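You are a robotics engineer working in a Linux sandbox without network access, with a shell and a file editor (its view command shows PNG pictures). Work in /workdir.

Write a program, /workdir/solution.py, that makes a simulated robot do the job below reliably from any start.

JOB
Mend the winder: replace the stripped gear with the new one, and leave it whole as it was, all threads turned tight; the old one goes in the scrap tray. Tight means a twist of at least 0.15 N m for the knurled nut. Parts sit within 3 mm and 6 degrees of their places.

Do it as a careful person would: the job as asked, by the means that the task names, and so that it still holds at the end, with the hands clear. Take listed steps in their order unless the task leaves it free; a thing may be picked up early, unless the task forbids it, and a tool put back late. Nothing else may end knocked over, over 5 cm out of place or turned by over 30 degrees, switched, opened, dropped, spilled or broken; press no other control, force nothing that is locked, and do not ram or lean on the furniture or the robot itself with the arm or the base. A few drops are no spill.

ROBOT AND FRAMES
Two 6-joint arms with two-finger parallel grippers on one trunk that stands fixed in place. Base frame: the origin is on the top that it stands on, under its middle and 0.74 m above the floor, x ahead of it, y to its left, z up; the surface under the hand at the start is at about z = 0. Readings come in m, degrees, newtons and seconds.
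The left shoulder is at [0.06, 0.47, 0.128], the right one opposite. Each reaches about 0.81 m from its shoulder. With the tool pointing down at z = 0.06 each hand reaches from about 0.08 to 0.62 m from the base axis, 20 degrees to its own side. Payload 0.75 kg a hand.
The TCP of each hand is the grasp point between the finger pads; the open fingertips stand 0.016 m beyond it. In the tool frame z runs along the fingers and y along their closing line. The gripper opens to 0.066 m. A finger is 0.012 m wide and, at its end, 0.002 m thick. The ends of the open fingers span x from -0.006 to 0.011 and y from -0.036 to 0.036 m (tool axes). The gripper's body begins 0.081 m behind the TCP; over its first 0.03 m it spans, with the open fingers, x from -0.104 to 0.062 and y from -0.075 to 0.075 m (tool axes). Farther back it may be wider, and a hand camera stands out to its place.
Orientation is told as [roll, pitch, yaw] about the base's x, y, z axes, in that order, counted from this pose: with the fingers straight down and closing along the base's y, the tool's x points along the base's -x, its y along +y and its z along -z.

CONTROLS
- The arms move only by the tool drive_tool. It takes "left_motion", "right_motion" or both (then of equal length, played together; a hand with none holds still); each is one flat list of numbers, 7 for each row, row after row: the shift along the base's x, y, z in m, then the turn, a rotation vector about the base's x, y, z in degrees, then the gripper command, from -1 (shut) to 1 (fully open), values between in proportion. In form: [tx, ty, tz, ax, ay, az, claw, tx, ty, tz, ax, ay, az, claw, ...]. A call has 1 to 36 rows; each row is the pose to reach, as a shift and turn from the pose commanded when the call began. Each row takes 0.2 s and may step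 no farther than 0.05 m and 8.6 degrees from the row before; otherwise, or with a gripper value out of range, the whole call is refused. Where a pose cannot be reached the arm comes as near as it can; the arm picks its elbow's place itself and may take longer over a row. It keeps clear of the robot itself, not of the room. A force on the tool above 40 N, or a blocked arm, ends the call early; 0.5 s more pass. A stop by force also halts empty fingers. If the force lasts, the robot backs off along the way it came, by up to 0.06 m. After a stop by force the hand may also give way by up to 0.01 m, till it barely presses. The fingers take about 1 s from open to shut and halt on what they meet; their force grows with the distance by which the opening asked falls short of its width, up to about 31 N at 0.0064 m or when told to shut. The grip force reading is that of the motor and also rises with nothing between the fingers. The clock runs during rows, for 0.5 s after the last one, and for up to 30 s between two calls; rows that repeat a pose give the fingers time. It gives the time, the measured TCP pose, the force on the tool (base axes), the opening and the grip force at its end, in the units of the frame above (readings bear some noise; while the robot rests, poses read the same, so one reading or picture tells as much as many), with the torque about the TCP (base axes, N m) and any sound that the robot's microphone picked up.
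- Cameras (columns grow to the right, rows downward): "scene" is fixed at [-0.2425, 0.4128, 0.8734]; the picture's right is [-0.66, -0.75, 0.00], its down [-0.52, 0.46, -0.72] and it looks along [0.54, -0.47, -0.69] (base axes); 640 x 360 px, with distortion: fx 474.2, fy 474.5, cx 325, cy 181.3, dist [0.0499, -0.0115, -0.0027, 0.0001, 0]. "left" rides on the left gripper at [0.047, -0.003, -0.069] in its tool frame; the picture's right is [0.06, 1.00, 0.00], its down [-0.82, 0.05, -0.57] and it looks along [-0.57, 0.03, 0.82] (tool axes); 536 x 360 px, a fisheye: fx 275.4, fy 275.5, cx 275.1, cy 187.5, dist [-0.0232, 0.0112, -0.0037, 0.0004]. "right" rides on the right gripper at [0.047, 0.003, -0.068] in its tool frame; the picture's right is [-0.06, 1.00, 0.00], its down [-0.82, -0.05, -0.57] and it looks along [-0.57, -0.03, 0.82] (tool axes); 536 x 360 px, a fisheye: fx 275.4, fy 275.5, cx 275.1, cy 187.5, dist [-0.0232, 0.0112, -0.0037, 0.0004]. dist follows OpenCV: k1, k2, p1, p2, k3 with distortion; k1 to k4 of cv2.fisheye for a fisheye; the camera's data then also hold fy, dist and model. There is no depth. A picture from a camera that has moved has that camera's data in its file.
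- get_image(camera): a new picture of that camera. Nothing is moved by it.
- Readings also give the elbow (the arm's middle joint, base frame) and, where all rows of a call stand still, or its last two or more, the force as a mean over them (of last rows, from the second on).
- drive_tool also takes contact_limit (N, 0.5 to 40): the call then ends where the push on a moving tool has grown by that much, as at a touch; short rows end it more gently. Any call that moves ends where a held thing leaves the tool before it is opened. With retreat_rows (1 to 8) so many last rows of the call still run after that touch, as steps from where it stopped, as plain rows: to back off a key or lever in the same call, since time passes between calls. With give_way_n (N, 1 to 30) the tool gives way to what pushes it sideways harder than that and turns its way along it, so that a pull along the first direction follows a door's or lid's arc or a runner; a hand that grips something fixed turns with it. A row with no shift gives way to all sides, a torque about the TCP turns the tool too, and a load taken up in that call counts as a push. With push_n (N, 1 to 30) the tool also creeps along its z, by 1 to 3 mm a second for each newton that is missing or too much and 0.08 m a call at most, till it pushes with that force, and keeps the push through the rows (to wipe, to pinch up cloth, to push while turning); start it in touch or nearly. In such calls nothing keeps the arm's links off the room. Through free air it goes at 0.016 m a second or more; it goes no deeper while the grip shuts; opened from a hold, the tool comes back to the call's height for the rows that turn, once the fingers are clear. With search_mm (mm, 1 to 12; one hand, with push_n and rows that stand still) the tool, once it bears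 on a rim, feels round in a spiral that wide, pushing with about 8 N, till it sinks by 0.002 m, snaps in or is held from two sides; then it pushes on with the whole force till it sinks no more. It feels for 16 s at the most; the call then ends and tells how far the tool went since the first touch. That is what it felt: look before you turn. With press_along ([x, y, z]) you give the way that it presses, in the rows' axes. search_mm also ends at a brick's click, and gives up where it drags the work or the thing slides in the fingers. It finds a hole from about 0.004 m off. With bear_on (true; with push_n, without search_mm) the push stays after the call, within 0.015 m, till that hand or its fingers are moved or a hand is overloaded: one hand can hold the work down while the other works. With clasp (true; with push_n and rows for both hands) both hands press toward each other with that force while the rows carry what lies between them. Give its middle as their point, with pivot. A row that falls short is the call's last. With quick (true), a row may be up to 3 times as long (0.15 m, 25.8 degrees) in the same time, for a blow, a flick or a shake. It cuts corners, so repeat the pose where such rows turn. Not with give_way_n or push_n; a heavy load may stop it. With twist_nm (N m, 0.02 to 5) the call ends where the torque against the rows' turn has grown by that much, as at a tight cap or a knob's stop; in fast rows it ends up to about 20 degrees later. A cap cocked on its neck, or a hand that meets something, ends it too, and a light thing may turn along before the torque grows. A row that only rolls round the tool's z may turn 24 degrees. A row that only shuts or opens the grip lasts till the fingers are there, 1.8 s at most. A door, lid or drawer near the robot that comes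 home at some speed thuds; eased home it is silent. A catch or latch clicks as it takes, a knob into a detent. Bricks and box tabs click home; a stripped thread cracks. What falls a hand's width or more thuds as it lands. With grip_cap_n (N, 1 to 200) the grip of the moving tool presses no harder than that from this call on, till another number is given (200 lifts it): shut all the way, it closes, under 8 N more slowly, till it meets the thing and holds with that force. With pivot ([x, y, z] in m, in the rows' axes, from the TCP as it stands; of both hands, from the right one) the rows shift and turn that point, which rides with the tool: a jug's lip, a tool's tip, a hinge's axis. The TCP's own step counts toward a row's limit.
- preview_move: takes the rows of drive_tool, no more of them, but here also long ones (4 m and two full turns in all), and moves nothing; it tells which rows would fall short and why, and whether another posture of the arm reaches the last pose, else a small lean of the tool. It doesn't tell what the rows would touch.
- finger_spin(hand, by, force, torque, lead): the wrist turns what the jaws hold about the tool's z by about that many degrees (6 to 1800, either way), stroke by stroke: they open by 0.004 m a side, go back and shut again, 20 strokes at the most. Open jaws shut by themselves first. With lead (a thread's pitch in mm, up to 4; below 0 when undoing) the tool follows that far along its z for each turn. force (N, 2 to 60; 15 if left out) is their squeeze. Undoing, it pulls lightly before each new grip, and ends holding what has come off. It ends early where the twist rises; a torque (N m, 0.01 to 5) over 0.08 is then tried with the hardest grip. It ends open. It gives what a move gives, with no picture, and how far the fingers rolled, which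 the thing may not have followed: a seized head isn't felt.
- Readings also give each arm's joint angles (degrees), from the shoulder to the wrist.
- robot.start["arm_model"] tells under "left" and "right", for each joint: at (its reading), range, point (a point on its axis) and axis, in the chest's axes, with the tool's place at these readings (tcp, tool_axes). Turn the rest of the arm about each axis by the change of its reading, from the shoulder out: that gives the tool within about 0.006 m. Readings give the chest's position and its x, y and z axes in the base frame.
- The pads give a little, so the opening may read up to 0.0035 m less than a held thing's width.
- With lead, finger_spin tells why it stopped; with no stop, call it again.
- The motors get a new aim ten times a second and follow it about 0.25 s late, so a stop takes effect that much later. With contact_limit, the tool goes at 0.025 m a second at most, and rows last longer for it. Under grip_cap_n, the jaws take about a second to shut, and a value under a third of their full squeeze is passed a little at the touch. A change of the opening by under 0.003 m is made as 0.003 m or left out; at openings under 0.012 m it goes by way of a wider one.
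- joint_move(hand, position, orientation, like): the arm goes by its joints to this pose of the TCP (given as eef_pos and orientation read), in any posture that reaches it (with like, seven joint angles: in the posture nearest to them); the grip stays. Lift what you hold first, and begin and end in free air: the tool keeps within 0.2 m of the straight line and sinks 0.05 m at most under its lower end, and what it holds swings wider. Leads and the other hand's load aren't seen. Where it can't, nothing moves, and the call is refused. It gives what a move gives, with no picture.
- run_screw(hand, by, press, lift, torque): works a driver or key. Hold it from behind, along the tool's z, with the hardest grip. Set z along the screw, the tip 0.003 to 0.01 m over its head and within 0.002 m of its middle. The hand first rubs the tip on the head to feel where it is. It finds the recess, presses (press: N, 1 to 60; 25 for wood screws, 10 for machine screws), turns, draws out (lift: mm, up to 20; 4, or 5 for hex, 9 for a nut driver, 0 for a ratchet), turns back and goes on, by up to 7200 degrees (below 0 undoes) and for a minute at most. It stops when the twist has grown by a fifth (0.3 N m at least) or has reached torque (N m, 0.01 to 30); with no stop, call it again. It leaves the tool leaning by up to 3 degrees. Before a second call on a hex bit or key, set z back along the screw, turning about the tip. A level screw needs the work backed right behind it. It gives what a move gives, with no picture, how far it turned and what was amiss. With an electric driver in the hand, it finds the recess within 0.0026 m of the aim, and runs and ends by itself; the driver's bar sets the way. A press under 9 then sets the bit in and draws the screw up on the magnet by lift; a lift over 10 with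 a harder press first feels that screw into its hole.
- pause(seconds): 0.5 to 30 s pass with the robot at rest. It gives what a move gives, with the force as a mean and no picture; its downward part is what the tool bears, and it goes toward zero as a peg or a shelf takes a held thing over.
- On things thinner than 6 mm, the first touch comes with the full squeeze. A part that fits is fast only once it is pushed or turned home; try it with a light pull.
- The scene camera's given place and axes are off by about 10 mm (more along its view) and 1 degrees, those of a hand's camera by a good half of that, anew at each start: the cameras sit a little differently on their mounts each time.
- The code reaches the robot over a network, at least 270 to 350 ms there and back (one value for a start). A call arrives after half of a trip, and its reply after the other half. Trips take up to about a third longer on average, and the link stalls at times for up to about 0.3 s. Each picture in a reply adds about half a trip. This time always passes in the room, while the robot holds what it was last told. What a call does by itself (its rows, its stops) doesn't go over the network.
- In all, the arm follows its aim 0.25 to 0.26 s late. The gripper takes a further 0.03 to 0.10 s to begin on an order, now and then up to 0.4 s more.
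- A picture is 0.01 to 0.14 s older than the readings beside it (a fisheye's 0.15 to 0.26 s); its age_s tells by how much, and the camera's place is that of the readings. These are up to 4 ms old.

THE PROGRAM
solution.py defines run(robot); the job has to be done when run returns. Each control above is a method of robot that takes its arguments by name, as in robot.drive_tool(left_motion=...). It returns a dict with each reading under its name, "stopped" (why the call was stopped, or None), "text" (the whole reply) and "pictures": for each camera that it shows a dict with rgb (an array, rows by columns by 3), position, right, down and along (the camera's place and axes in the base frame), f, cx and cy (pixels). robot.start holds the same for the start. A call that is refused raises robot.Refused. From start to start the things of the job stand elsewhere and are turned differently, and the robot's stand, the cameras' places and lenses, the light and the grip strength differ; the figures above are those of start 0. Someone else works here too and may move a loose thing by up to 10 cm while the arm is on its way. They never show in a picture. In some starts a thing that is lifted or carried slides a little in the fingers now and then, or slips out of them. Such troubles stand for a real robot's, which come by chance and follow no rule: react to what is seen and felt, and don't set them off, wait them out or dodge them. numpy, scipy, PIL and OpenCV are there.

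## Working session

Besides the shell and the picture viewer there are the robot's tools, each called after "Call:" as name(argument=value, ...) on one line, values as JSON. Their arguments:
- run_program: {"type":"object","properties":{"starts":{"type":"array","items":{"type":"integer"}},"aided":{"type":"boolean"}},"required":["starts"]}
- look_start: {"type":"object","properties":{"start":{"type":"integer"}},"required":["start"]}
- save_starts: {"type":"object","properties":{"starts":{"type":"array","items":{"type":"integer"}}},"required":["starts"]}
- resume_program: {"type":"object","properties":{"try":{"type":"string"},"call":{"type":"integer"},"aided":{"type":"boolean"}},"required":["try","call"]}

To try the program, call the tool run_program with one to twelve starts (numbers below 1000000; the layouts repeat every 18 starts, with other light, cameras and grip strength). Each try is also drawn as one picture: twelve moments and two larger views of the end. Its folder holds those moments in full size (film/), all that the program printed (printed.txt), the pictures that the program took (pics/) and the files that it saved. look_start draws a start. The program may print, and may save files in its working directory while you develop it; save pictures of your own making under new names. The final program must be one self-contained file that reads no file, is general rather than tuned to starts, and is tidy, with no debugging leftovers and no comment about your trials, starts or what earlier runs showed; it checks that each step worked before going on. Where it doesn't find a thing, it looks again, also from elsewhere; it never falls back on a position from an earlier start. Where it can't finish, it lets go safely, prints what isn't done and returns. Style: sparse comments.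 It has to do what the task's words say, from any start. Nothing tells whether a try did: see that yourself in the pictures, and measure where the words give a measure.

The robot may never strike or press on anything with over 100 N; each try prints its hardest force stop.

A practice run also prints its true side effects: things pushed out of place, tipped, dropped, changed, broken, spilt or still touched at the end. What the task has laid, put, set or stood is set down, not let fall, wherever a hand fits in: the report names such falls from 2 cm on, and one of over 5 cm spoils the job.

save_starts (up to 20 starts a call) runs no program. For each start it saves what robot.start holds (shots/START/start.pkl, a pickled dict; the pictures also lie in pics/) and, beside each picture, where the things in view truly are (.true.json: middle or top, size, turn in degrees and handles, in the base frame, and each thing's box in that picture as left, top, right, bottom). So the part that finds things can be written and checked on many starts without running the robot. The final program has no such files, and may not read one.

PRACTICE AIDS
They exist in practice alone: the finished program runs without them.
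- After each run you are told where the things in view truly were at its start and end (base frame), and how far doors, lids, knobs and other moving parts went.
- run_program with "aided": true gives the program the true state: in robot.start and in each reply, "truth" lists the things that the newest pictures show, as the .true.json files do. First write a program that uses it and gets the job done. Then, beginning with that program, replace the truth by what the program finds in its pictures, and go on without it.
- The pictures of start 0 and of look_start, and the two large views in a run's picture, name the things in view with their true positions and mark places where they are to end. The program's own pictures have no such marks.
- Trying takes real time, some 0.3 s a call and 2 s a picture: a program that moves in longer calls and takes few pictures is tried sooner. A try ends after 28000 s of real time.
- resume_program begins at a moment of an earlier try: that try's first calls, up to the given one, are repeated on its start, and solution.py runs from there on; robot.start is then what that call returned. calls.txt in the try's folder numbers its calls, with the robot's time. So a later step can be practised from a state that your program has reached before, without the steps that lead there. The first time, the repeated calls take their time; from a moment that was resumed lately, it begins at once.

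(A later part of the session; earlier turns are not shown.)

```bash
cd /workdir; ls; ls src tmp runs; wc -l src/*.py; cat build.sh
```

```text
build.sh
pics
runs
shots
solution.py
src
start0
tmp
runs:
002_start1
003_start3
004_start10
005_start10
007_start10
008_start10
009_start10
010_start10
011_start10
011_start28
012_start10
012_start28
012_start46
012_start64

src:
a_geom.py
b_vision.py
c_model.py
d_arm.py
dev.py
e_world.py
exp1.py
explore1.py
f_job.py
run1.py

tmp:
a.png
all.py
b
b.png
bund.py
colstat.py
crop.py
f19.png
f2.png
f21.png
f22.png
fing.py
fr.npy
fr.py
fr2.py
fr3.py
fr4.py
fr5.py
fr6.py
geo1.pkl
geo1.py
geo2.pkl
geo2.py
kin.py
lay.png
lay.py
lib.py
ls.py
m0.png
m1.png
m2.png
mock
mock.py
mont.py
mount10.pkl
src_old
t.py
t1.py
t2.py
t3.py
t4.py
t5.py
trk.py
views.py
w.pkl
x.py
  209 src/a_geom.py
  329 src/b_vision.py
   70 src/c_model.py
  241 src/d_arm.py
   48 src/dev.py
  172 src/e_world.py
   27 src/exp1.py
   35 src/explore1.py
  405 src/f_job.py
   63 src/run1.py
 1599 total
#!/bin/bash
# build.sh extra-files... : joins the sources into solution.py
cd /workdir; cat src/[a-z]_*.py "$@" > solution.py
```

```bash
cd /workdir; cat src/a_geom.py src/b_vision.py
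```

```text
"""Mend the yarn winder: strip it down, swap the middle gear, and build it up again."""
import cv2
import numpy as np
from scipy import ndimage
from scipy.spatial.transform import Rotation

MM = 0.001
DEG = np.pi / 180
UP = np.array([0.0, 0.0, 1.0])
LEVEL = np.array([1.0, 1.0, 0.0])
ORIGIN = np.zeros(3)
TOOL_DOWN = np.diag([-1.0, 1.0, -1.0])


class Trouble(Exception):
    """A step could not be finished."""


class Setback(Trouble):
    """A step went wrong in a way that a fresh attempt may mend."""


# ---------------------------------------------------------------- poses

def pose(p=(0, 0, 0), R=None):
    T = np.eye(4)
    T[:3, 3] = p
    if R is not None:
        T[:3, :3] = R
    return T


def turn(v):
    return cv2.Rodrigues(np.array(v, float))[0]


def rotvec(R):
    return Rotation.from_matrix(R[:3, :3]).as_rotvec()


def flat(x=0.0, y=0.0, z=0.0, yaw=0.0):
    return pose((x, y, z), turn(UP * yaw))


def hand_pose(p, yaw):
    return pose(p, turn(UP * yaw) @ TOOL_DOWN)


def inv(T):
    return pose(-T[:3, :3].T @ T[:3, 3], T[:3, :3].T)


def apply(T, P):
    return np.asarray(P, float) @ T[:3, :3].T + T[:3, 3]


def shifted(T, d):
    return pose(T[:3, 3] + d, T[:3, :3])


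def nudged(T, x):
    """Shift by x[:3] and turn by x[3:] about the pose's own origin, in the outer axes."""
    return pose(T[:3, 3] + x[:3], turn(x[3:6]) @ T[:3, :3])


def gap_between(A, B):
    return np.r_[A[:3, 3] - B[:3, 3], rotvec(A[:3, :3] @ B[:3, :3].T)]


def is_near(A, B, distance, angle):
    d = gap_between(A, B)
    return norm(d[:3]) < distance and norm(d[3:]) < angle


def wrap(a, period=2 * np.pi):
    return (a + period / 2) % period - period / 2


def yaw_of(T):
    return np.arctan2(T[1, 0] - T[0, 1], T[0, 0] + T[1, 1])


def hand_yaw(T):
    return yaw_of(T[:3, :3] @ TOOL_DOWN)


def tilt_of(T):
    return np.arccos(np.clip(T[2, 2], -1, 1))


def pitched(angle):
    return pose(R=turn([0, angle, 0]))


def raised(T, height):
    return shifted(T, UP * height)


def lattice(lo, hi, step):
    """A grid of points on the level z = 0."""
    x, y = np.meshgrid(*(np.arange(a, b + step / 2, step) for a, b in zip(lo, hi)), indexing="ij")
    return np.dstack([x, y, 0 * x])


def unit(v):
    return v / np.maximum(np.linalg.norm(v, axis=-1, keepdims=True), 1e-12)


def norm(v):
    return float(np.linalg.norm(v))


# ---------------------------------------------------------------- solids

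class Box:
    def __init__(self, colour, lo, hi, edges=True):
        self.colour, self.edges = colour, edges
        self.lo, self.hi = np.array(lo) * MM, np.array(hi) * MM

    def hit(self, eye, rays):
        step = 1 / np.where(np.abs(rays) < 1e-12, 1e-12, rays)
        a, b = (self.lo - eye) * step, (self.hi - eye) * step
        enter = np.minimum(a, b)
        t = enter.max(1)
        return np.where((t < np.maximum(a, b).min(1)) & (t > 0), t, np.inf), enter.argmax(1) == 2

    def bounds(self):
        return (self.lo + self.hi) / 2, norm(self.hi - self.lo) / 2

    def point(self, c):
        return self.lo + c * (self.hi - self.lo)

    def cloud(self):
        counts = 2 + ((self.hi - self.lo) / (15 * MM)).astype(int)
        return self.point(np.indices(counts).reshape(3, -1).T / (counts - 1))

    def outline(self, eye, spacing):
        spots, ways = [], []
        for k in range(3):
            n = max(1, int((self.hi[k] - self.lo[k]) / spacing))
            for a, b in ((0, 0), (0, 1), (1, 0), (1, 1)):
                c = np.zeros((n, 3))
                c[:, k], c[:, k - 1], c[:, k - 2] = (np.arange(n) + 0.5) / n, a, b
                spots.append(c)
                ways.append(np.tile(np.eye(3)[k], (n, 1)))
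        return np.vstack(spots), np.vstack(ways)


class Round:
    """An upright cylinder or cut cone."""

    def __init__(self, colour, x, y, z0, z1, r0, r1=None, edges=True):
        self.colour, self.edges = colour, edges
        self.at = np.array([x, y]) * MM
        self.z0, self.z1, self.r0, self.r1 = z0 * MM, z1 * MM, r0 * MM, (r0 if r1 is None else r1) * MM
        self.slope = (self.r1 - self.r0) / (self.z1 - self.z0)

    def hit(self, eye, rays):
        o, dz = eye[:2] - self.at, np.where(np.abs(rays[:, 2]) < 1e-12, 1e-12, rays[:, 2])
        r = self.r0 + self.slope * (eye[2] - self.z0)
        a = rays[:, 0] ** 2 + rays[:, 1] ** 2 - (self.slope * dz) ** 2
        a = np.where(np.abs(a) < 1e-12, 1e-12, a)
        b = rays[:, :2] @ o - r * self.slope * dz
        disc = b * b - a * (o @ o - r * r)
        t = (-b - np.sqrt(np.maximum(disc, 0))) / a
        z = eye[2] + t * dz
        side = np.where((disc > 0) & (t > 0) & (z > self.z0) & (z < self.z1), t, np.inf)
        level, radius = (self.z1, self.r1) if eye[2] > self.z0 else (self.z0, self.r0)
        t = (level - eye[2]) / dz
        cap = np.where((t > 0) & (((o + t[:, None] * rays[:, :2]) ** 2).sum(1) < radius ** 2), t, np.inf)
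        return np.minimum(side, cap), cap < side

    def bounds(self):
        return np.r_[self.at, (self.z0 + self.z1) / 2], np.hypot(max(self.r0, self.r1), (self.z1 - self.z0) / 2)

    def point(self, c):
        r = self.r0 + (self.r1 - self.r0) * c[:, 2:]
        return np.hstack([self.at + r * c[:, :2], self.z0 + (self.z1 - self.z0) * c[:, 2:]])

    def cloud(self):
        a, z = np.mgrid[0:2 * np.pi:17j, 0:1:4j].reshape(2, -1)
        return self.point(np.c_[np.cos(a), np.sin(a), z])

    def outline(self, eye, spacing):
        spots, ways = [], []
        for level, radius in ((0, self.r0), (1, self.r1)):
            n = max(10, int(9 * radius / spacing))
            a = np.arange(n) * 2 * np.pi / n
            spots.append(np.c_[np.cos(a), np.sin(a), np.full(n, level)])
            ways.append(np.c_[-np.sin(a), np.cos(a), np.zeros(n)])
        o = eye[:2] - self.at
        k = (self.r0 + self.slope * (eye[2] - self.z0)) / max(norm(o), 1e-9)
        n = int(1.4 * (self.z1 - self.z0) / spacing)
        if abs(k) < 1 and n:
            for a in np.arctan2(o[1], o[0]) + np.array([-1, 1]) * np.arccos(k):
                spots.append(np.c_[np.full(n, np.cos(a)), np.full(n, np.sin(a)), (np.arange(n) + 0.5) / n])
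                ways.append(np.tile(unit(np.array([self.slope * np.cos(a), self.slope * np.sin(a), 1])), (n, 1)))
        return np.vstack(spots), np.vstack(ways)



class Bore(Round):
    """A hole's mouth: it is shaded like a wall."""

    def __init__(self, colour, x, y, z, radius):
        super().__init__(colour, x, y, z, z + 0.05, radius)

    def hit(self, eye, rays):
        return super().hit(eye, rays)[0], np.zeros(len(rays), bool)

# ---------------------------------------------------------------- pictures

TABLE, CREAM, WHITE, STEEL, GREY, SLATE, GREEN, BLUE, GOLD, ORANGE, WOOD, RED = range(12)
# Mean and spread of log(R/G), log(B/G) and log brightness, counted from the table top's.
PAINT = np.array([
    [0.00, 0.00, -0.10, 0.030, 0.035, 0.40],
    [0.05, -0.08, -0.10, 0.035, 0.040, 0.45],
    [0.00, 0.02, 0.05, 0.030, 0.040, 0.35],
    [0.00, 0.03, -0.30, 0.040, 0.050, 0.50],
    [0.01, 0.04, -1.00, 0.050, 0.060, 0.45],
    [-0.19, 0.11, -0.50, 0.070, 0.060, 0.40],
    [-0.60, 0.00, -0.70, 0.180, 0.090, 0.40],
    [-0.33, 0.45, -0.50, 0.120, 0.130, 0.40],
    [0.22, -0.68, -0.40, 0.120, 0.160, 0.50],
    [0.35, -0.73, -0.70, 0.080, 0.150, 0.45],
    [0.22, -0.35, -0.35, 0.060, 0.080, 0.35],
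    [0.85, -0.05, -0.80, 0.220, 0.100, 0.40]], np.float32)
ACROSS = np.array([[0, 1], [-1, 0]])


def tone(rgb):
    level = np.log(np.maximum(rgb, 0) + 8)
    return np.stack([level[..., 0] - level[..., 1], level[..., 2] - level[..., 1], level.mean(-1)], -1)


def sample(image, uv):
    uv = uv.astype(np.float32)
    return cv2.remap(image, uv[..., 0], uv[..., 1], cv2.INTER_CUBIC, borderMode=cv2.BORDER_REPLICATE)


class View:
    """A picture from a hand's fisheye camera."""

    def __init__(self, picture, white=None):
        self.rgb = picture["rgb"].astype(np.float32)
        self.f = np.array([picture["f"], picture["fy"]])
        self.centre = np.array([picture["cx"], picture["cy"]])
        self.lens = np.array(picture["dist"], float)
        u, _, vt = np.linalg.svd(np.array([picture["right"], picture["down"], picture["along"]]).T)
        self.told = pose(picture["position"], u @ vt)
        self.height, self.width = self.rgb.shape[:2]
        y, x = np.mgrid[:self.height, :self.width]
        self.free = (np.hypot(x - self.centre[0], y - self.centre[1]) < 1.04 * self.f[0]).astype(np.uint8)
        self.raw = tone(cv2.GaussianBlur(self.rgb, (0, 0), 1.0))
        self.white = white

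    def table_tone(self, cam):
        """The commonest light tone where the table should be in sight."""
        tones, seen = self.tones_at(cam, lattice((0.08, -0.45), (0.48, 0.45), 0.005))
        tones = tones[seen]
        tones = tones[tones[:, 2] > np.percentile(tones[:, 2], 80) - 0.35]
        white = np.median(tones, 0)
        for _ in range(4):
            off = np.linalg.norm(tones[:, :2] - white[:2], axis=1)
            white = np.median(tones[off <= max(0.035, np.percentile(off, 20))], 0)
        return white

    def misfit(self, colour, tones):
        return (((tones - self.white - PAINT[colour, ..., :3]) / PAINT[colour, ..., 3:]) ** 2).sum(-1)

    def project(self, P):
        r = np.maximum(np.hypot(P[:, 0], P[:, 1]), 1e-9)
        a = np.arctan2(r, P[:, 2])
        return self.centre + self.f * P[:, :2] * (a * self.bend(np.minimum(a, 1.5)) / r)[:, None]

    def bend(self, a):
        k, a2 = self.lens, a * a
        return 1 + a2 * (k[0] + a2 * (k[1] + a2 * (k[2] + a2 * k[3])))

    def rays(self, uv):
        m = (uv - self.centre) / self.f
        a = r = np.maximum(np.linalg.norm(m, axis=1), 1e-9)
        for _ in range(3):
            a = r / self.bend(np.minimum(a, 1.5))
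        return np.c_[m * (np.sin(a) / r)[:, None], np.cos(a)]

    def sees(self, uv):
        x, y = np.round(uv).astype(int).T
        inside = (x > 2) & (x < self.width - 3) & (y > 2) & (y < self.height - 3)
        return inside & (self.free[y.clip(0, self.height - 1), x.clip(0, self.width - 1)] > 0)

    def tones_at(self, cam, points, image=None):
        """The tones at a grid of points, and whether each is in the picture."""
        uv, shape = self.project(apply(inv(cam), points.reshape(-1, 3))), points.shape[:2]
        return sample(self.raw if image is None else image, uv.reshape(*shape, 2)), self.sees(uv).reshape(shape)

    def normals(self, P, ways):
        uv = self.project(P)
        return uv, unit(self.project(P + 1e-4 * ways) - uv) @ ACROSS

    def profiles(self, uv, normals, reach):
        """Along each normal: the places tried, the colours before and after, and the slope between."""
        s = np.arange(-reach - 3, reach + 3.1, 0.5)
        at = uv[:, None] + s[:, None] * normals[:, None]
        rgb = sum(sample(self.rgb, at + k * (normals @ ACROSS)[:, None]) for k in (-1.2, 0, 1.2)) / 3
        cut = [rgb[:, k:k + len(s) - 12] for k in range(13)]
        before, after = sum(cut[:4]) / 4, sum(cut[9:]) / 4
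        slope = ((cut[7] + cut[8] - cut[4] - cut[5]) * unit(after - before)).sum(-1) / 3
        return s[6:-6], before, after, slope


def best_step(s, slope, score):
    """The best scoring peak of each slope, to a fraction of a pixel."""
    peak = np.zeros(slope.shape, bool)
    peak[:, 1:-1] = (slope[:, 1:-1] >= slope[:, :-2]) & (slope[:, 1:-1] > slope[:, 2:])
    score = score * peak
    i, k = np.arange(len(slope)), score.argmax(1).clip(1, len(s) - 2)
    a, b, c = slope[i, k - 1], slope[i, k], slope[i, k + 1]
    return s[k] + (0.25 * (a - c) / np.minimum(a - 2 * b + c, -1e-6)).clip(-0.5, 0.5), score[i, k]


def cast(cam, rays, scene):
    """What each ray meets first: its distance, its colour and whether it faces up."""
    rays = rays @ cam[:3, :3].T
    depth = np.where(rays[:, 2] < -1e-6, -cam[2, 3] / np.minimum(rays[:, 2], -1e-6), 9.0)
    colour, top = np.full(len(rays), TABLE), np.ones(len(rays), bool)
    for T, solids in scene:
        eye, ways = apply(inv(T), cam[:3, 3]), rays @ T[:3, :3]
        for solid in solids:
            middle, radius = solid.bounds()
            along = ways @ (middle - eye)
            k = np.flatnonzero(along ** 2 > (middle - eye) @ (middle - eye) - radius ** 2)
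            t, cap = solid.hit(eye, ways[k])
            near = t < depth[k]
            k = k[near]
            depth[k], colour[k], top[k] = t[near], solid.colour, cap[near]
    return depth, colour, top


class Edges:
    """Points on the edges of a scene that a camera should see, and where the picture has them."""

    def __init__(self, view, cam, scene, wanted, reach):
        rows = [np.zeros((0, 14))]
        for i in wanted:
            M = inv(cam) @ scene[i][0]
            eye = inv(M)[:3, 3]
            for j, solid in enumerate(scene[i][1]):
                if solid.edges:
                    spots, ways = solid.outline(eye, 3 * MM)
                    P = solid.point(spots)
                    rows.append(np.c_[np.tile([i, j], (len(P), 1)), spots, P, apply(M, P), ways @ M[:3, :3].T])
        rows = np.vstack(rows)
        uv, n = view.normals(rows[:, 8:11], rows[:, 11:])
        keep = view.sees(uv + 3 * n) & view.sees(uv - 3 * n)
        rows, uv, n = rows[keep], uv[keep], n[keep]
        wide = max(3.5, 0.7 * reach)
        probes = uv[:, None] + np.array([-wide, -0.6, 0, 0.6, wide])[:, None] * n[:, None]
        depth, colour, top = (a.reshape(-1, 5) for a in cast(cam, view.rays(probes.reshape(-1, 2)), scene))
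        even = (top[:, 0] == top[:, 1]) & (top[:, 3] == top[:, 4])
        vivid = colour[:, [1, 3]].max(1) > STEEL
        keep = ((depth[:, 2] > np.linalg.norm(rows[:, 8:11], axis=1) - 0.7 * MM)
                & (colour[:, 0] == colour[:, 1]) & (colour[:, 3] == colour[:, 4])
                & np.where(colour[:, 1] != colour[:, 3], vivid | even, even & (top[:, 1] != top[:, 3])))
        self.rows, self.uv, self.normal = rows[keep], uv[keep], n[keep]
        self.owner, self.point = self.rows[:, 0].astype(int), self.rows[:, 5:8]
        self.aim, self.found = self.uv, np.zeros(len(self.uv), bool)
        if keep.any():
            self.seek(view, colour[keep][:, [1, 3]], top[keep][:, [1, 3]].astype(float), reach)

    def seek(self, view, colour, top, reach):
        s, before, after, slope = view.profiles(self.uv, self.normal, reach)
        before, after = tone(before), tone(after)
        a, b = PAINT[colour[:, 0]], PAINT[colour[:, 1]]
        change = b[:, :3] - a[:, :3]
        change[:, 2] += 0.4 * (top[:, 1] - top[:, 0])
        weight = change / (a[:, 3:] ** 2 + b[:, 3:] ** 2)
        weight /= (weight * change).sum(1, keepdims=True)
        step = ((after - before) * weight[:, None]).sum(-1)
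        miss = view.misfit(colour[:, :1], before) + view.misfit(colour[:, 1:], after)
        score = np.minimum(step, 1.2) * np.exp(-miss / 40 - 0.3 * (s / reach) ** 2) * (slope > 3) * slope / (abs(slope) + 6)
        shift, score = best_step(s, slope, score)
        self.aim, self.found = self.uv + shift[:, None] * self.normal, score > 0.15

    def offsets(self, view, cam, poses):
        M = (inv(cam) @ np.array(poses))[self.owner]
        P = (M[:, :3, :3] @ self.point[:, :, None])[:, :, 0] + M[:, :3, 3]
        return ((view.project(P) - self.aim) * self.normal).sum(1)


def robust_step(residual, x, information, scale, use, noise=1.0):
    """One Gauss-Newton step with outliers weighted down and a prior around zero."""
    r0 = residual(x)[use]
    J = np.array([(residual(x + 1e-5 * e)[use] - r0) / 1e-5 for e in np.eye(len(x))]).T
    step = np.zeros(len(x))
    for _ in range(6):
        w = 1 / (1 + ((r0 + J @ step) / scale) ** 2) / noise ** 2
        H = (J.T * w) @ J + information
        step = -np.linalg.solve(H, (J.T * w) @ r0 + information @ x)
    return x + step, H


def tooth_phase(view, cam, T, teeth, scene, play=0.0):
    """For a gear whose face lies around T: the pose with a gap on its x axis, and how clear the teeth are."""
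    a = np.arange(8 * teeth) * 2 * np.pi / (8 * teeth)
    ring, pitch = np.c_[np.cos(a), np.sin(a), 0 * a], teeth * MM
    near = apply(inv(cam) @ T, ring * pitch)
    clear = cast(cam, unit(near), scene)[0] > np.linalg.norm(near, axis=1) - 6 * MM
    shifts = lattice((-play, -play), (play, play), 0.2 * MM).reshape(-1, 3)
    rim, seen = view.tones_at(cam, apply(T, shifts[:, None] + ring * (pitch - 0.3 * MM)))
    face, _ = view.tones_at(cam, apply(T, shifts[:, None] + ring * (pitch - 4 * MM)))
    gaps, use = np.minimum(np.linalg.norm(rim - face, axis=-1), 0.35), clear & seen.all(0)
    wave = ((gaps - ndimage.uniform_filter1d(gaps, 8, mode="wrap")) * use) @ np.exp(1j * teeth * a)
    k = np.abs(wave).argmax()
    return T @ flat(*shifts[k], np.angle(wave[k]) / teeth), abs(wave[k]) / max(use.sum(), len(a) / 3)


class Search:
    """A patch of the table as a picture shows it, in which a thing is sought by its colours and shape."""

    def __init__(self, view, cam, others, thing, centre, span):
        self.cam, self.others, self.thing = cam, others, thing
        cloud = np.vstack([apply(T, solid.cloud()) for T, solids in thing for solid in solids])
        self.middle = (cloud.min(0) + cloud.max(0)) / 2
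        radius = np.linalg.norm(cloud - self.middle, axis=1).max()
        self.cell = max(radius / 24, 0.8 * norm(cam[:3, 3] - centre) / view.f[0])
        self.half, self.play = int(1.8 * radius / self.cell) + 3, int(0.7 * radius / self.cell) + 1
        self.border = self.half + self.play
        span += self.border * self.cell
        self.grid = lattice((-span, -span), (span, span), self.cell) + centre * LEVEL + UP * min(self.middle[2], 0.03)
        self.rays = unit(apply(inv(cam), self.grid))
        tones, seen = view.tones_at(cam, self.grid)
        behind = cast(cam, self.rays.reshape(-1, 3), others)[1].reshape(seen.shape)
        rival = np.minimum(np.minimum(view.misfit(TABLE, tones), view.misfit(behind, tones)), 12)
        colours = {solid.colour for _, solids in thing for solid in solids}
        self.odds = {c: (((rival - view.misfit(c, tones)) / 6).clip(-1, 1) * seen).astype(np.float32) for c in colours}
        self.alike = np.maximum(np.max(list(self.odds.values()), 0), 0)
        self.key, self.blur = np.maximum(self.odds[thing[0][1][0].colour], 0), 0.4 * radius / self.cell

    def seeds(self, count):
        b = self.border
        near, far = (cv2.GaussianBlur(self.key, (0, 0), k * self.blur) for k in (1, 2.5))
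        blobs = (near - 0.7 * far)[b:-b, b:-b]
        peaks = np.argwhere((blobs == ndimage.maximum_filter(blobs, int(3 * self.blur) + 1)) & (blobs > 0.01))
        return sorted(peaks + b, key=lambda at: -blobs[tuple(at - b)])[:count]

    def match(self, at, rest, yaw):
        """The score, cell, pose and share of fitting area for the thing lying one way near a cell."""
        def window(image, half):
            return image[at[0] - half:at[0] + half + 1, at[1] - half:at[1] + half + 1]

        eye, ray = self.cam[:3, 3], self.rays[tuple(at)]
        way, T = self.cam[:3, :3] @ ray, flat(yaw=yaw) @ rest
        ground = eye[2] + way[2] * cast(self.cam, ray[None], self.others)[0][0]
        middle = apply(T, self.middle)
        level = middle[2] + ground * (ground < 0.052)
        T = shifted(T, eye + way * (level - eye[2]) / way[2] - middle)
        rays = window(self.rays, self.half)
        colour = cast(self.cam, rays.reshape(-1, 3), [(T @ M, s) for M, s in self.thing])[1].reshape(rays.shape[:2])
        inside = colour != TABLE
        halo = ndimage.binary_dilation(inside, iterations=max(2, self.half // 8)) & ~inside
        pairs = [(odds, colour == c) for c, odds in self.odds.items()] + [(-self.alike, halo)]
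        score = sum(cv2.matchTemplate(window(odds, self.border), mask.astype(np.float32), cv2.TM_CCORR)
                    for odds, mask in pairs)
        step = np.array(np.unravel_index(score.argmax(), score.shape)) - self.play
        shift = np.r_[step * self.cell * (eye[2] - level) / (eye[2] - self.grid[0, 0, 2]), 0]
        at = (at + step).clip(self.border, len(self.grid) - self.border - 1)
        return score.max(), at, shifted(T, shift), score.max() / max(inside.sum(), 1)

    def best(self, rests):
        """rests: the ways it may lie, each with the turn after which it looks the same. Gives a pose and its fit."""
        found = []
        for seed in self.seeds(5):
            for rest, period in rests:
                trials = [(self.match(seed, rest, yaw), yaw) for yaw in np.arange(0, period or 0.1, 15 * DEG)]
                (_, at, _, _), yaw = max(trials, key=lambda trial: trial[0][0])
                fine = np.arange(-10, 11, 2.5) * DEG if period else [0]
                found += [self.match(at, rest, yaw + d) for d in fine]
        return max(found, key=lambda f: f[0] * np.clip(f[3], 0, 1))[2:] if found else (None, 0)


# ---------------------------------------------------------------- fingers

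def finger_corners(gap, side):
    """One finger's outline from its far root over the tip to its near shoulder, in the tool frame."""
    corners = np.array([[-12.9, 0, -41.6], [-3.1, 0, 16], [6.9, 0, 16], [6.9, 1.5, 16], [16.4, 11.5, -21.6]]) * MM
    return (corners + [0, gap / 2, 0]) * [1, side, 1]


def finger_edges(gap):
    points, ways = [], []
    for side in (1, -1):
        c = finger_corners(gap, side)
        for a, b, t in ((0, 1, np.linspace(0.2, 0.96, 25)), (1, 2, np.linspace(0.2, 0.8, 10)),
                        (3, 4, np.linspace(0.06, 0.7, 20))):
            points.append(c[a] + t[:, None] * (c[b] - c[a]))
            ways.append(np.tile(-side * unit(c[b] - c[a]), (len(t), 1)))
    return np.vstack(points), np.vstack(ways)


def hide_fingers(view, mount, gap):
    hidden = np.zeros_like(view.free)
    for side in (1, -1):
        c = finger_corners(gap, side)
        shoulder, out = c[3] + 0.7 * (c[4] - c[3]), np.array([0, 0.15 * side, 0])
        root = c[0] + 0.5 * (c[0] - c[1])
        ring = np.array([root, c[1], c[2], c[3], shoulder, shoulder + out, root + out, root])
        P = np.vstack([np.linspace(a, b, 12) for a, b in zip(ring, ring[1:])])
        cv2.fillPoly(hidden, [np.round(view.project(apply(inv(mount), P))).astype(np.int32)], 1)
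    view.free[cv2.dilate(hidden, np.ones((5, 5), np.uint8)) > 0] = 0


def find_mount(view, told, gap):
    """The camera's true place on the hand, from the fingers in its picture; None if they are unclear."""
    points, ways = finger_edges(gap)

    def outline(x):
        M = inv(nudged(told, x))
        return view.normals(apply(M, points), ways @ M[:3, :3].T)

    def contrast(x):
        uv, n = outline(x)
        inside, outside = sample(view.raw[..., 2], np.array([uv - 4 * n, uv + 4 * n]))
        return (outside - inside).clip(-1, 1).sum()

    grid = np.mgrid[-12:12.1:1.5, -12:12.1:1.5, -12:12.1:6].reshape(3, -1).T * MM
    x = max((np.r_[told[:3, :3] @ g, 0, 0, 0] for g in grid), key=contrast)
    information = np.diag(1 / np.array([4 * MM] * 3 + [0.6 * DEG] * 3) ** 2)
    for reach in (12, 8, 5, 3, 2, 2):
        uv, n = outline(x)
        s, before, after, slope = view.profiles(uv, n, reach)
        shift, score = best_step(s, slope, slope * (after.sum(-1) > before.sum(-1)) / (before.mean(-1) + 10))
        aim, use = uv + shift[:, None] * n, (score > 0.2) & view.sees(uv)
        x, _ = robust_step(lambda y: ((outline(y)[0] - aim) * n).sum(1), x, information, 0.2 * reach, use, 0.5)
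    good = use & (np.abs(((outline(x)[0] - aim) * n).sum(1)) < 0.8)
    tips = np.r_[25:35, 80:90]
    return nudged(told, x) if good.mean() > 0.75 and good[tips].mean() > 0.7 else None
```

```bash
cd /workdir; cat src/c_model.py src/d_arm.py
```

```text
# ---------------------------------------------------------------- the parts, in mm; the winder's x runs from crank to cone

def slack(xy, z, tilt, yaw):
    return np.array([xy * MM, xy * MM, z * MM, tilt * DEG, tilt * DEG, yaw * DEG])


FIXED = slack(0, 0, 0, 0)
TEETH, GEAR_FACE = 22, 8 * MM
NEIGHBOURS = ((-55 * MM, 36), (41 * MM, 16))
PAD = np.array([0, 0, 8 * MM])


class Part:
    """
    home: its place on the winder. period: the turn after which it looks the same, 0 if it is round.
    grip: x, height and yaw of the finger pads on it. width: what the closed fingers then read.
    mouths: its heights on the way home at which a shaft, pin, stud or tooth has to enter.
    """

    def __init__(self, name, solids, home=(0, 0, 0), period=0, grip=(0, 0, 0), width=0, mouths=(), rest=np.eye(4)):
        self.name, self.solids, self.period, self.rest = name, solids, period * DEG, rest
        self.home, self.width, self.mouths = pose(np.array(home) * MM), width * MM, np.array(mouths) * MM
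        self.grip = flat(grip[0] * MM, 0, grip[1] * MM, grip[2] * DEG)
        self.cloud = np.vstack([solid.cloud() for solid in solids])
        self.place(None, None, FIXED)

    def place(self, parent, T, loose):
        """parent carries the part (None is the table); loose is how far T may be off, in the parent's axes."""
        self.parent, self.T, self.slack = parent, T, loose


def tray(colour, x0, x1, y, foot, floor, top, wall):
    walls = [((x0, -y), (x1, wall - y)), ((x0, y - wall), (x1, y)), ((x0, -y), (x0 + wall, y)), ((x1 - wall, -y), (x1, y))]
    return [Box(colour, (x0, -y, foot), (x1, y, floor), edges=False)] + [Box(colour, (*a, foot), (*b, top)) for a, b in walls]


def make_parts():
    body = [Box(SLATE, (-134.4, -59.6, 3.5), (134.4, 59.6, 17.2)), *tray(CREAM, -120, 90, 51.5, 17.2, 18, 44, 3),
            Round(GREY, -55, 0, 18, 26, 36, edges=False), Round(GREY, -55, 0, 20, 43.5, 11.8), Round(GREY, -55, 0, 20, 78.5, 6.7),
            Round(GREY, 41, 0, 18, 26, 16, edges=False), Round(GREY, 41, 0, 20, 43, 9.5), Round(GREY, 41, 0, 20, 70, 5.8),
            Round(STEEL, 3, 0, 10, 41, 3), Round(STEEL, 115, 30, 17, 98, 1.5, edges=False),
            Box(STEEL, (113, 20, 98), (117, 40, 117), edges=False)]
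    for x, y in ((77, -33), (-106, 33)):
        body += [Round(CREAM, x, y, 10, 43.9, 7), Round(STEEL, x, y, 40, 61, 3)]
    cover = [Box(CREAM, (-105, -51.5, 0), (105, 51.5, 4.9)), Box(CREAM, (4.5, -29.6, 3), (15.3, 29.6, 21))]
    crank = [Round(RED, 0, 0, 0, 22, 11.8), Box(RED, (-49, -6.9, 14), (0, 6.9, 20)), Round(WOOD, -49.2, 0, 20.5, 51, 8.7)]
    cone = [Round(GREEN, 0, 0, 0, 15, 12, edges=False), Round(GREEN, 0, 0, 15, 18, 29.9), Round(GREEN, 0, 0, 18, 94, 19.8, 14.5)]

    def nut(name, x, y):
        return Part(name, [Round(GOLD, 0, 0, 0, 13.8, 13.1)], (x, y, 49), 0, (0, 11, 0), 24.4, [61])

    def gear(name, colour):
        solids = [Round(colour, 0, 0, 0, 8, 22, edges=False), Round(colour, 0, 0, 8, 25, 9), Bore(colour, 0, 0, 25, 4.5)]
        return Part(name, solids, (3, 0, 18), 0, (0, 19, 0), 16.6, [70, 41, 26])

    parts = [
        Part("winder", body, period=360),
        Part("cone", cone, (41, 0, 56), 0, (0, 61, 0), 33.6, [70]),
        Part("crank", crank, (-55, 0, 64), 360, (0, 11, 180), 22.7, [78.5],
             flat(-12 * MM) @ pitched(-19 * DEG) @ flat(12 * MM)),
        nut("cone nut", 77, -33),
        nut("crank nut", -106, 33),
        Part("cover", cover, (-15, 0, 44), 360, (9.9, 16, 90), 11.2, [78.5, 70, 61]),
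        gear("old gear", ORANGE),
        gear("new gear", WHITE),
        Part("scrap tray", tray(RED, -65, 65, 55, 0, 4, 35, 4), period=180),
        Part("spares tray", tray(BLUE, -60, 60, 60, 0, 4, 14, 4), period=90)]
    return parts


# ---------------------------------------------------------------- arms

JOINTS = [0, 1, 3, 4, 5, 6]
OPEN = 0.066


def read_pose(reply, side):
    R = Rotation.from_euler("xyz", reply[side + "_orientation"], degrees=True).as_matrix()
    return pose(reply[side + "_eef_pos"], R @ TOOL_DOWN)


class Arm:
    """One arm. Its joints read q and truly stand at q + bias; they are told aim, which is q + sag + lead."""

    def __init__(self, robot, side):
        self.robot, self.side = robot, side
        start = robot.start
        model, chest = start["arm_model"][side], np.array(start["chest position"])
        self.zero = np.array(model["at"])[JOINTS] * DEG
        self.points = np.array(model["point"])[JOINTS] + chest
        self.axes = unit(np.array(model["axis"])[JOINTS])
        u, _, vt = np.linalg.svd(np.array(model["tool_axes"]).T)
        self.tool = pose(model["tcp"] + chest, u @ vt)
        self.shoulder = self.points[1]
        self.length = norm(self.points[2] - self.points[1]) + norm(self.points[4] - self.points[2])
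        self.wrist = norm(self.tool[:3, 3] - self.points[4])
        self.bias, self.sag = np.zeros(6), np.array([0, -0.5, -0.5, 0, -0.1, 0]) * DEG
        self.take(start)
        read = read_pose(start, side)
        self.reckon(hand_pose(ORIGIN, np.round(hand_yaw(read) / (5 * DEG)) * 5 * DEG))
        self.mount = inv(read) @ View(start["pictures"][side]).told
        self.seen_at, self.opening, self.white = self.q, self.gap, None
        self.rest = hand_pose((0.3, 0.95 * self.shoulder[1], 0.28), 0)

    def chain(self, q):
        T, points, axes = np.eye(4), [], []
        for p, a, angle in zip(self.points, self.axes, q - self.zero):
            points.append(apply(T, p))
            axes.append(T[:3, :3] @ a)
            R = turn(a * angle)
            T = T @ pose(p - R @ p, R)
        return T @ self.tool, np.array(points), np.array(axes)

    def forward(self, q):
        return self.chain(q)[0]

    def jacobian(self, q):
        T, points, axes = self.chain(q)
        return T, np.vstack([np.cross(axes, T[:3, 3] - points).T, axes.T])

    def solve(self, goal, q):
        for _ in range(25):
            T, J = self.jacobian(q)
            step = np.linalg.solve(J.T @ J + 2e-5 * np.eye(6), J.T @ gap_between(goal, T))
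            q = q + step * min(1, 0.3 / max(norm(step), 1e-9))
            if norm(step) < 1e-4:
                break
        return q

    def take(self, reply):
        """Note a reply's readings; the pose is read more finely than the joints, so it refines them."""
        side, self.reply = self.side, reply
        q = np.array(reply[side + "_joint angles"])[JOINTS] * DEG
        T, J = self.jacobian(q)
        w = 1 / np.array([0.1 * MM] * 3 + [0.06 * DEG] * 3) ** 2
        error = gap_between(read_pose(reply, side), T)
        self.q = q + np.linalg.solve((J.T * w) @ J + np.eye(6) / (0.08 * DEG) ** 2, (J.T * w) @ error)
        self.gap = reply[side + "_finger_gap"]
        self.borne = reply.get(side + "_mean force", reply[side + "_wrist_force"])[2]

    def reckon(self, turned):
        """Where the command lies after a call that moved it by itself: it keeps its turn and is slack."""
        self.command = pose(self.forward(self.q + self.sag)[:3, 3], turned[:3, :3])
        self.aim = self.solve(self.command, self.q + self.sag)

    @property
    def hand(self):
        return self.forward(self.q + self.bias)

    @property
    def lead(self):
        return self.aim - self.q - self.sag

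    def wrist_at(self, T):
        return T[:3, 3] - self.wrist * T[:3, 2]

    def spare_reach(self, T):
        return self.length - norm(self.wrist_at(T) - self.shoulder)

    def within_reach(self, T, margin):
        out = self.wrist_at(T) - self.shoulder
        most = np.sqrt((self.length - margin) ** 2 - out[2] ** 2)
        return shifted(T, out * LEVEL * min(0, most / norm(out[:2]) - 1))

    def leaning(self, T, most, margin=7 * MM):
        """The pose, with the fingers pointing outward as far as it takes to reach it."""
        pad, bearing = apply(T, PAD), self.bearing(T[:3, 3])
        for lean in np.arange(0, most + 1e-6, 0.25 * DEG):
            hinge = flat(*pad, bearing)
            leant = hinge @ pitched(-lean) @ inv(hinge) @ T
            if self.spare_reach(leant) > margin:
                break
        return leant

    def bearing(self, p):
        return np.arctan2(p[1] - self.shoulder[1], p[0] - self.shoulder[0])

    def roll_at(self, T):
        return wrap(self.bearing(T[:3, 3]) - hand_yaw(T))

    def friction(self, q):
        """How far each joint trails its command while it moves; the shoulder's share grows with its load."""
        out = norm((self.chain(q)[1][4] - self.shoulder)[:2])
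        return np.array([0.17, 0.05 + 1.5 * out, 0.45, 0.13, 0.14, 0.28]) * DEG

    def drive(self, rows, **options):
        """rows: shifts and turns from the present command, each with an opening. False if a twist ended it."""
        motion = [round(float(v), 5) for d, gap in rows for v in (*d[:3], *d[3:] / DEG, 2 * gap / OPEN - 1)]
        self.take(self.robot.drive_tool(**{self.side + "_motion": motion}, **options))
        self.opening, self.command = rows[-1][1], nudged(self.command, rows[-1][0])
        why = self.reply["stopped"]
        if why:
            self.reckon(self.forward(self.q + self.sag))
            if "twist_nm" not in options:
                raise Setback(why)
        return not why

    def send(self, aims, opening=None):
        """Drive through joint commands, a row for each or more where one would be too long."""
        opening, poses = min(OPEN, self.opening if opening is None else opening), [self.command]
        for aim in aims:
            last = poses[-1]
            d = gap_between(self.forward(aim), last)
            n = int(np.ceil(max(norm(d[:3]) / 0.048, norm(d[3:]) / (8.4 * DEG), 1e-6)))
            poses += [nudged(last, d * k / n) for k in range(1, n + 1)]
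        self.aim = aims[-1]
        while len(poses) > 1:
            steps = [gap_between(T, self.command) for T in poses[1:37]]
            n = next((k for k, d in enumerate(steps) if norm(d[3:]) > 170 * DEG), len(steps))
            self.drive([(d, opening) for d in steps[:n]])
            poses = poses[n:]

    def run(self, path, free=True, opening=None):
        """Take the joints through a path of readings, with their commands set ahead by the friction."""
        start = q = self.q
        lead, aims = self.lead.clip(-self.friction(q), self.friction(q)), []
        for goal in path:
            going = np.abs(goal - q) > 0.03 * DEG
            lead = np.where(going, np.sign(goal - q) * self.friction(goal), lead)
            q = np.where(going, goal, q)
            aims.append(q + lead + self.sag)
        self.send(aims, opening)
        if free:
            slipped = np.abs(np.vstack([path, self.q]) - start).max(0) > 0.4 * DEG
            band = 2.5 * self.friction(q)
            self.sag = self.aim - self.q - np.where(slipped, lead, self.lead.clip(-band, band))

    def move(self, *goals, pace=0.03, **options):
        """Along straight lines through the goals."""
        path, T, q = [], self.hand, self.q + self.bias
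        for goal in goals:
            d = gap_between(goal, T)
            n = int(np.ceil(max(norm(d[:3]) / pace, norm(d[3:]) / (7.5 * DEG), 1e-6)))
            for k in range(1, n + 1):
                q = self.solve(self.within_reach(nudged(T, d * k / n), 0.001), q)
                path.append(q - self.bias)
            T = goal
        self.run(path + path[-1:] * 2, **options)

    def between(self, start, goal, pace):
        """Even steps from pose to pose, turning the way that keeps the wrist's roll in its range."""
        yaws = hand_yaw(start), hand_yaw(goal)
        sweep = wrap(self.bearing(goal[:3, 3]) - self.bearing(start[:3, 3])) - self.roll_at(goal) + self.roll_at(start)
        tilts = [rotvec(T @ inv(hand_pose(ORIGIN, yaw))) for T, yaw in zip((start, goal), yaws)]
        shift, tip = goal[:3, 3] - start[:3, 3], tilts[1] - tilts[0]
        n = int(np.ceil(max(norm(shift) / pace, norm(tip + UP * sweep) / (7.2 * DEG), 1e-6)))
        return [nudged(hand_pose(start[:3, 3] + t * shift, yaws[0] + t * sweep), np.r_[ORIGIN, tilts[0] + t * tip])
                for t in np.linspace(0, 1, n + 1)]

    def cloud(self, opening):
        """Points on the underside of the fingers, the camera and the gripper's body, in the tool frame."""
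        y = opening / MM / 2
        points = [(x, side * out, z) for x in (-8, 8) for side in (-1, 1)
                  for out, z in ((y, 16), (y + 12, -22), (y + 40, -45))]
        points += [(x, y, -55) for x in (30, 65) for y in (-18, 18)]
        points += [(x, y, -81) for x in range(-100, 61, 32) for y in (-60, -20, 20, 60)]
        return np.array(points) * MM

    def by_wrist(self, goal, point, level=0.0):
        """The goal, tipped a little about a point of the hand so that the stiff big joints need not turn back."""
        pivot, wrist = apply(goal, point), self.wrist_at(self.hand)
        stem = self.wrist_at(goal) - pivot
        if norm((wrist - pivot - stem) * LEVEL) > 3.5 * MM:
            return goal
        new = (wrist - pivot) * LEVEL
        new[2] = np.sqrt(stem @ stem - new @ new)
        R = turn(np.cross(unit(stem), unit(new)))
        rise = wrist[2] - pivot[2] - new[2]
        return pose(pivot + R @ (goal[:3, 3] - pivot) + UP * rise * (abs(rise) < level), R @ goal[:3, :3])

    def glide(self, goal, point=ORIGIN, pace=0.008, **options):
        return self.move(self.by_wrist(goal, point), pace=pace, **options)

    def settle(self, goal, point=ORIGIN, close=0.7 * MM, level=2 * MM, tries=3):
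        """Edge up to a nearby pose. A joint sticks on a very short step, so it takes a run-up for one."""
        for left in range(tries, -1, -1):
            miss, twist = apply(goal, point) - apply(self.hand, point), gap_between(goal, self.hand)[3:]
            if norm(miss[:2]) < close and abs(miss[2]) < level and norm(twist * [1, 1, 2]) < 1.3 * DEG:
                return True
            if left:
                step = self.solve(self.by_wrist(goal, point, level), self.q + self.bias) - self.q - self.bias
                step[np.abs(step) < np.array([0.05, 0.05, 0.05, 0.06, 0.06, 0.15]) * DEG] = 0
                back = np.where(np.abs(step) < 0.45 * DEG, -0.45 * DEG * np.sign(step), 0)
                self.run([self.q + back] * (2 if back.any() else 0) + [self.q + step] * 3)
        return False

    def jaws(self, opening):
        self.send([self.aim], opening)

    def relax(self):
        self.send([self.q + self.sag] * 2)

    def roll(self, *steps, pace=23 * DEG, **options):
        """Steps about and along the wrist's own axis: each a reading for its roll, an opening and a depth."""
        axis, rows, last = self.command[:3, 2], [], self.aim[5]
        for angle, opening, depth in steps:
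            n = max(1, int(np.ceil(abs(angle - last) / pace)))
            rows += [(np.r_[axis * depth, axis * (a - self.aim[5])], opening) for a in np.linspace(last, angle, n + 1)[1:]]
            last = angle
        done = self.drive(rows, **options)
        if done:
            self.aim = self.solve(self.command, np.r_[self.aim[:5], last])
        return done

    def spin(self, **options):
        self.take(self.robot.finger_spin(hand=self.side, **options))
        self.reckon(self.command @ flat(yaw=hand_yaw(self.command) - hand_yaw(self.forward(self.q + self.sag))))
        self.opening = self.gap
        return self.reply["text"]
```

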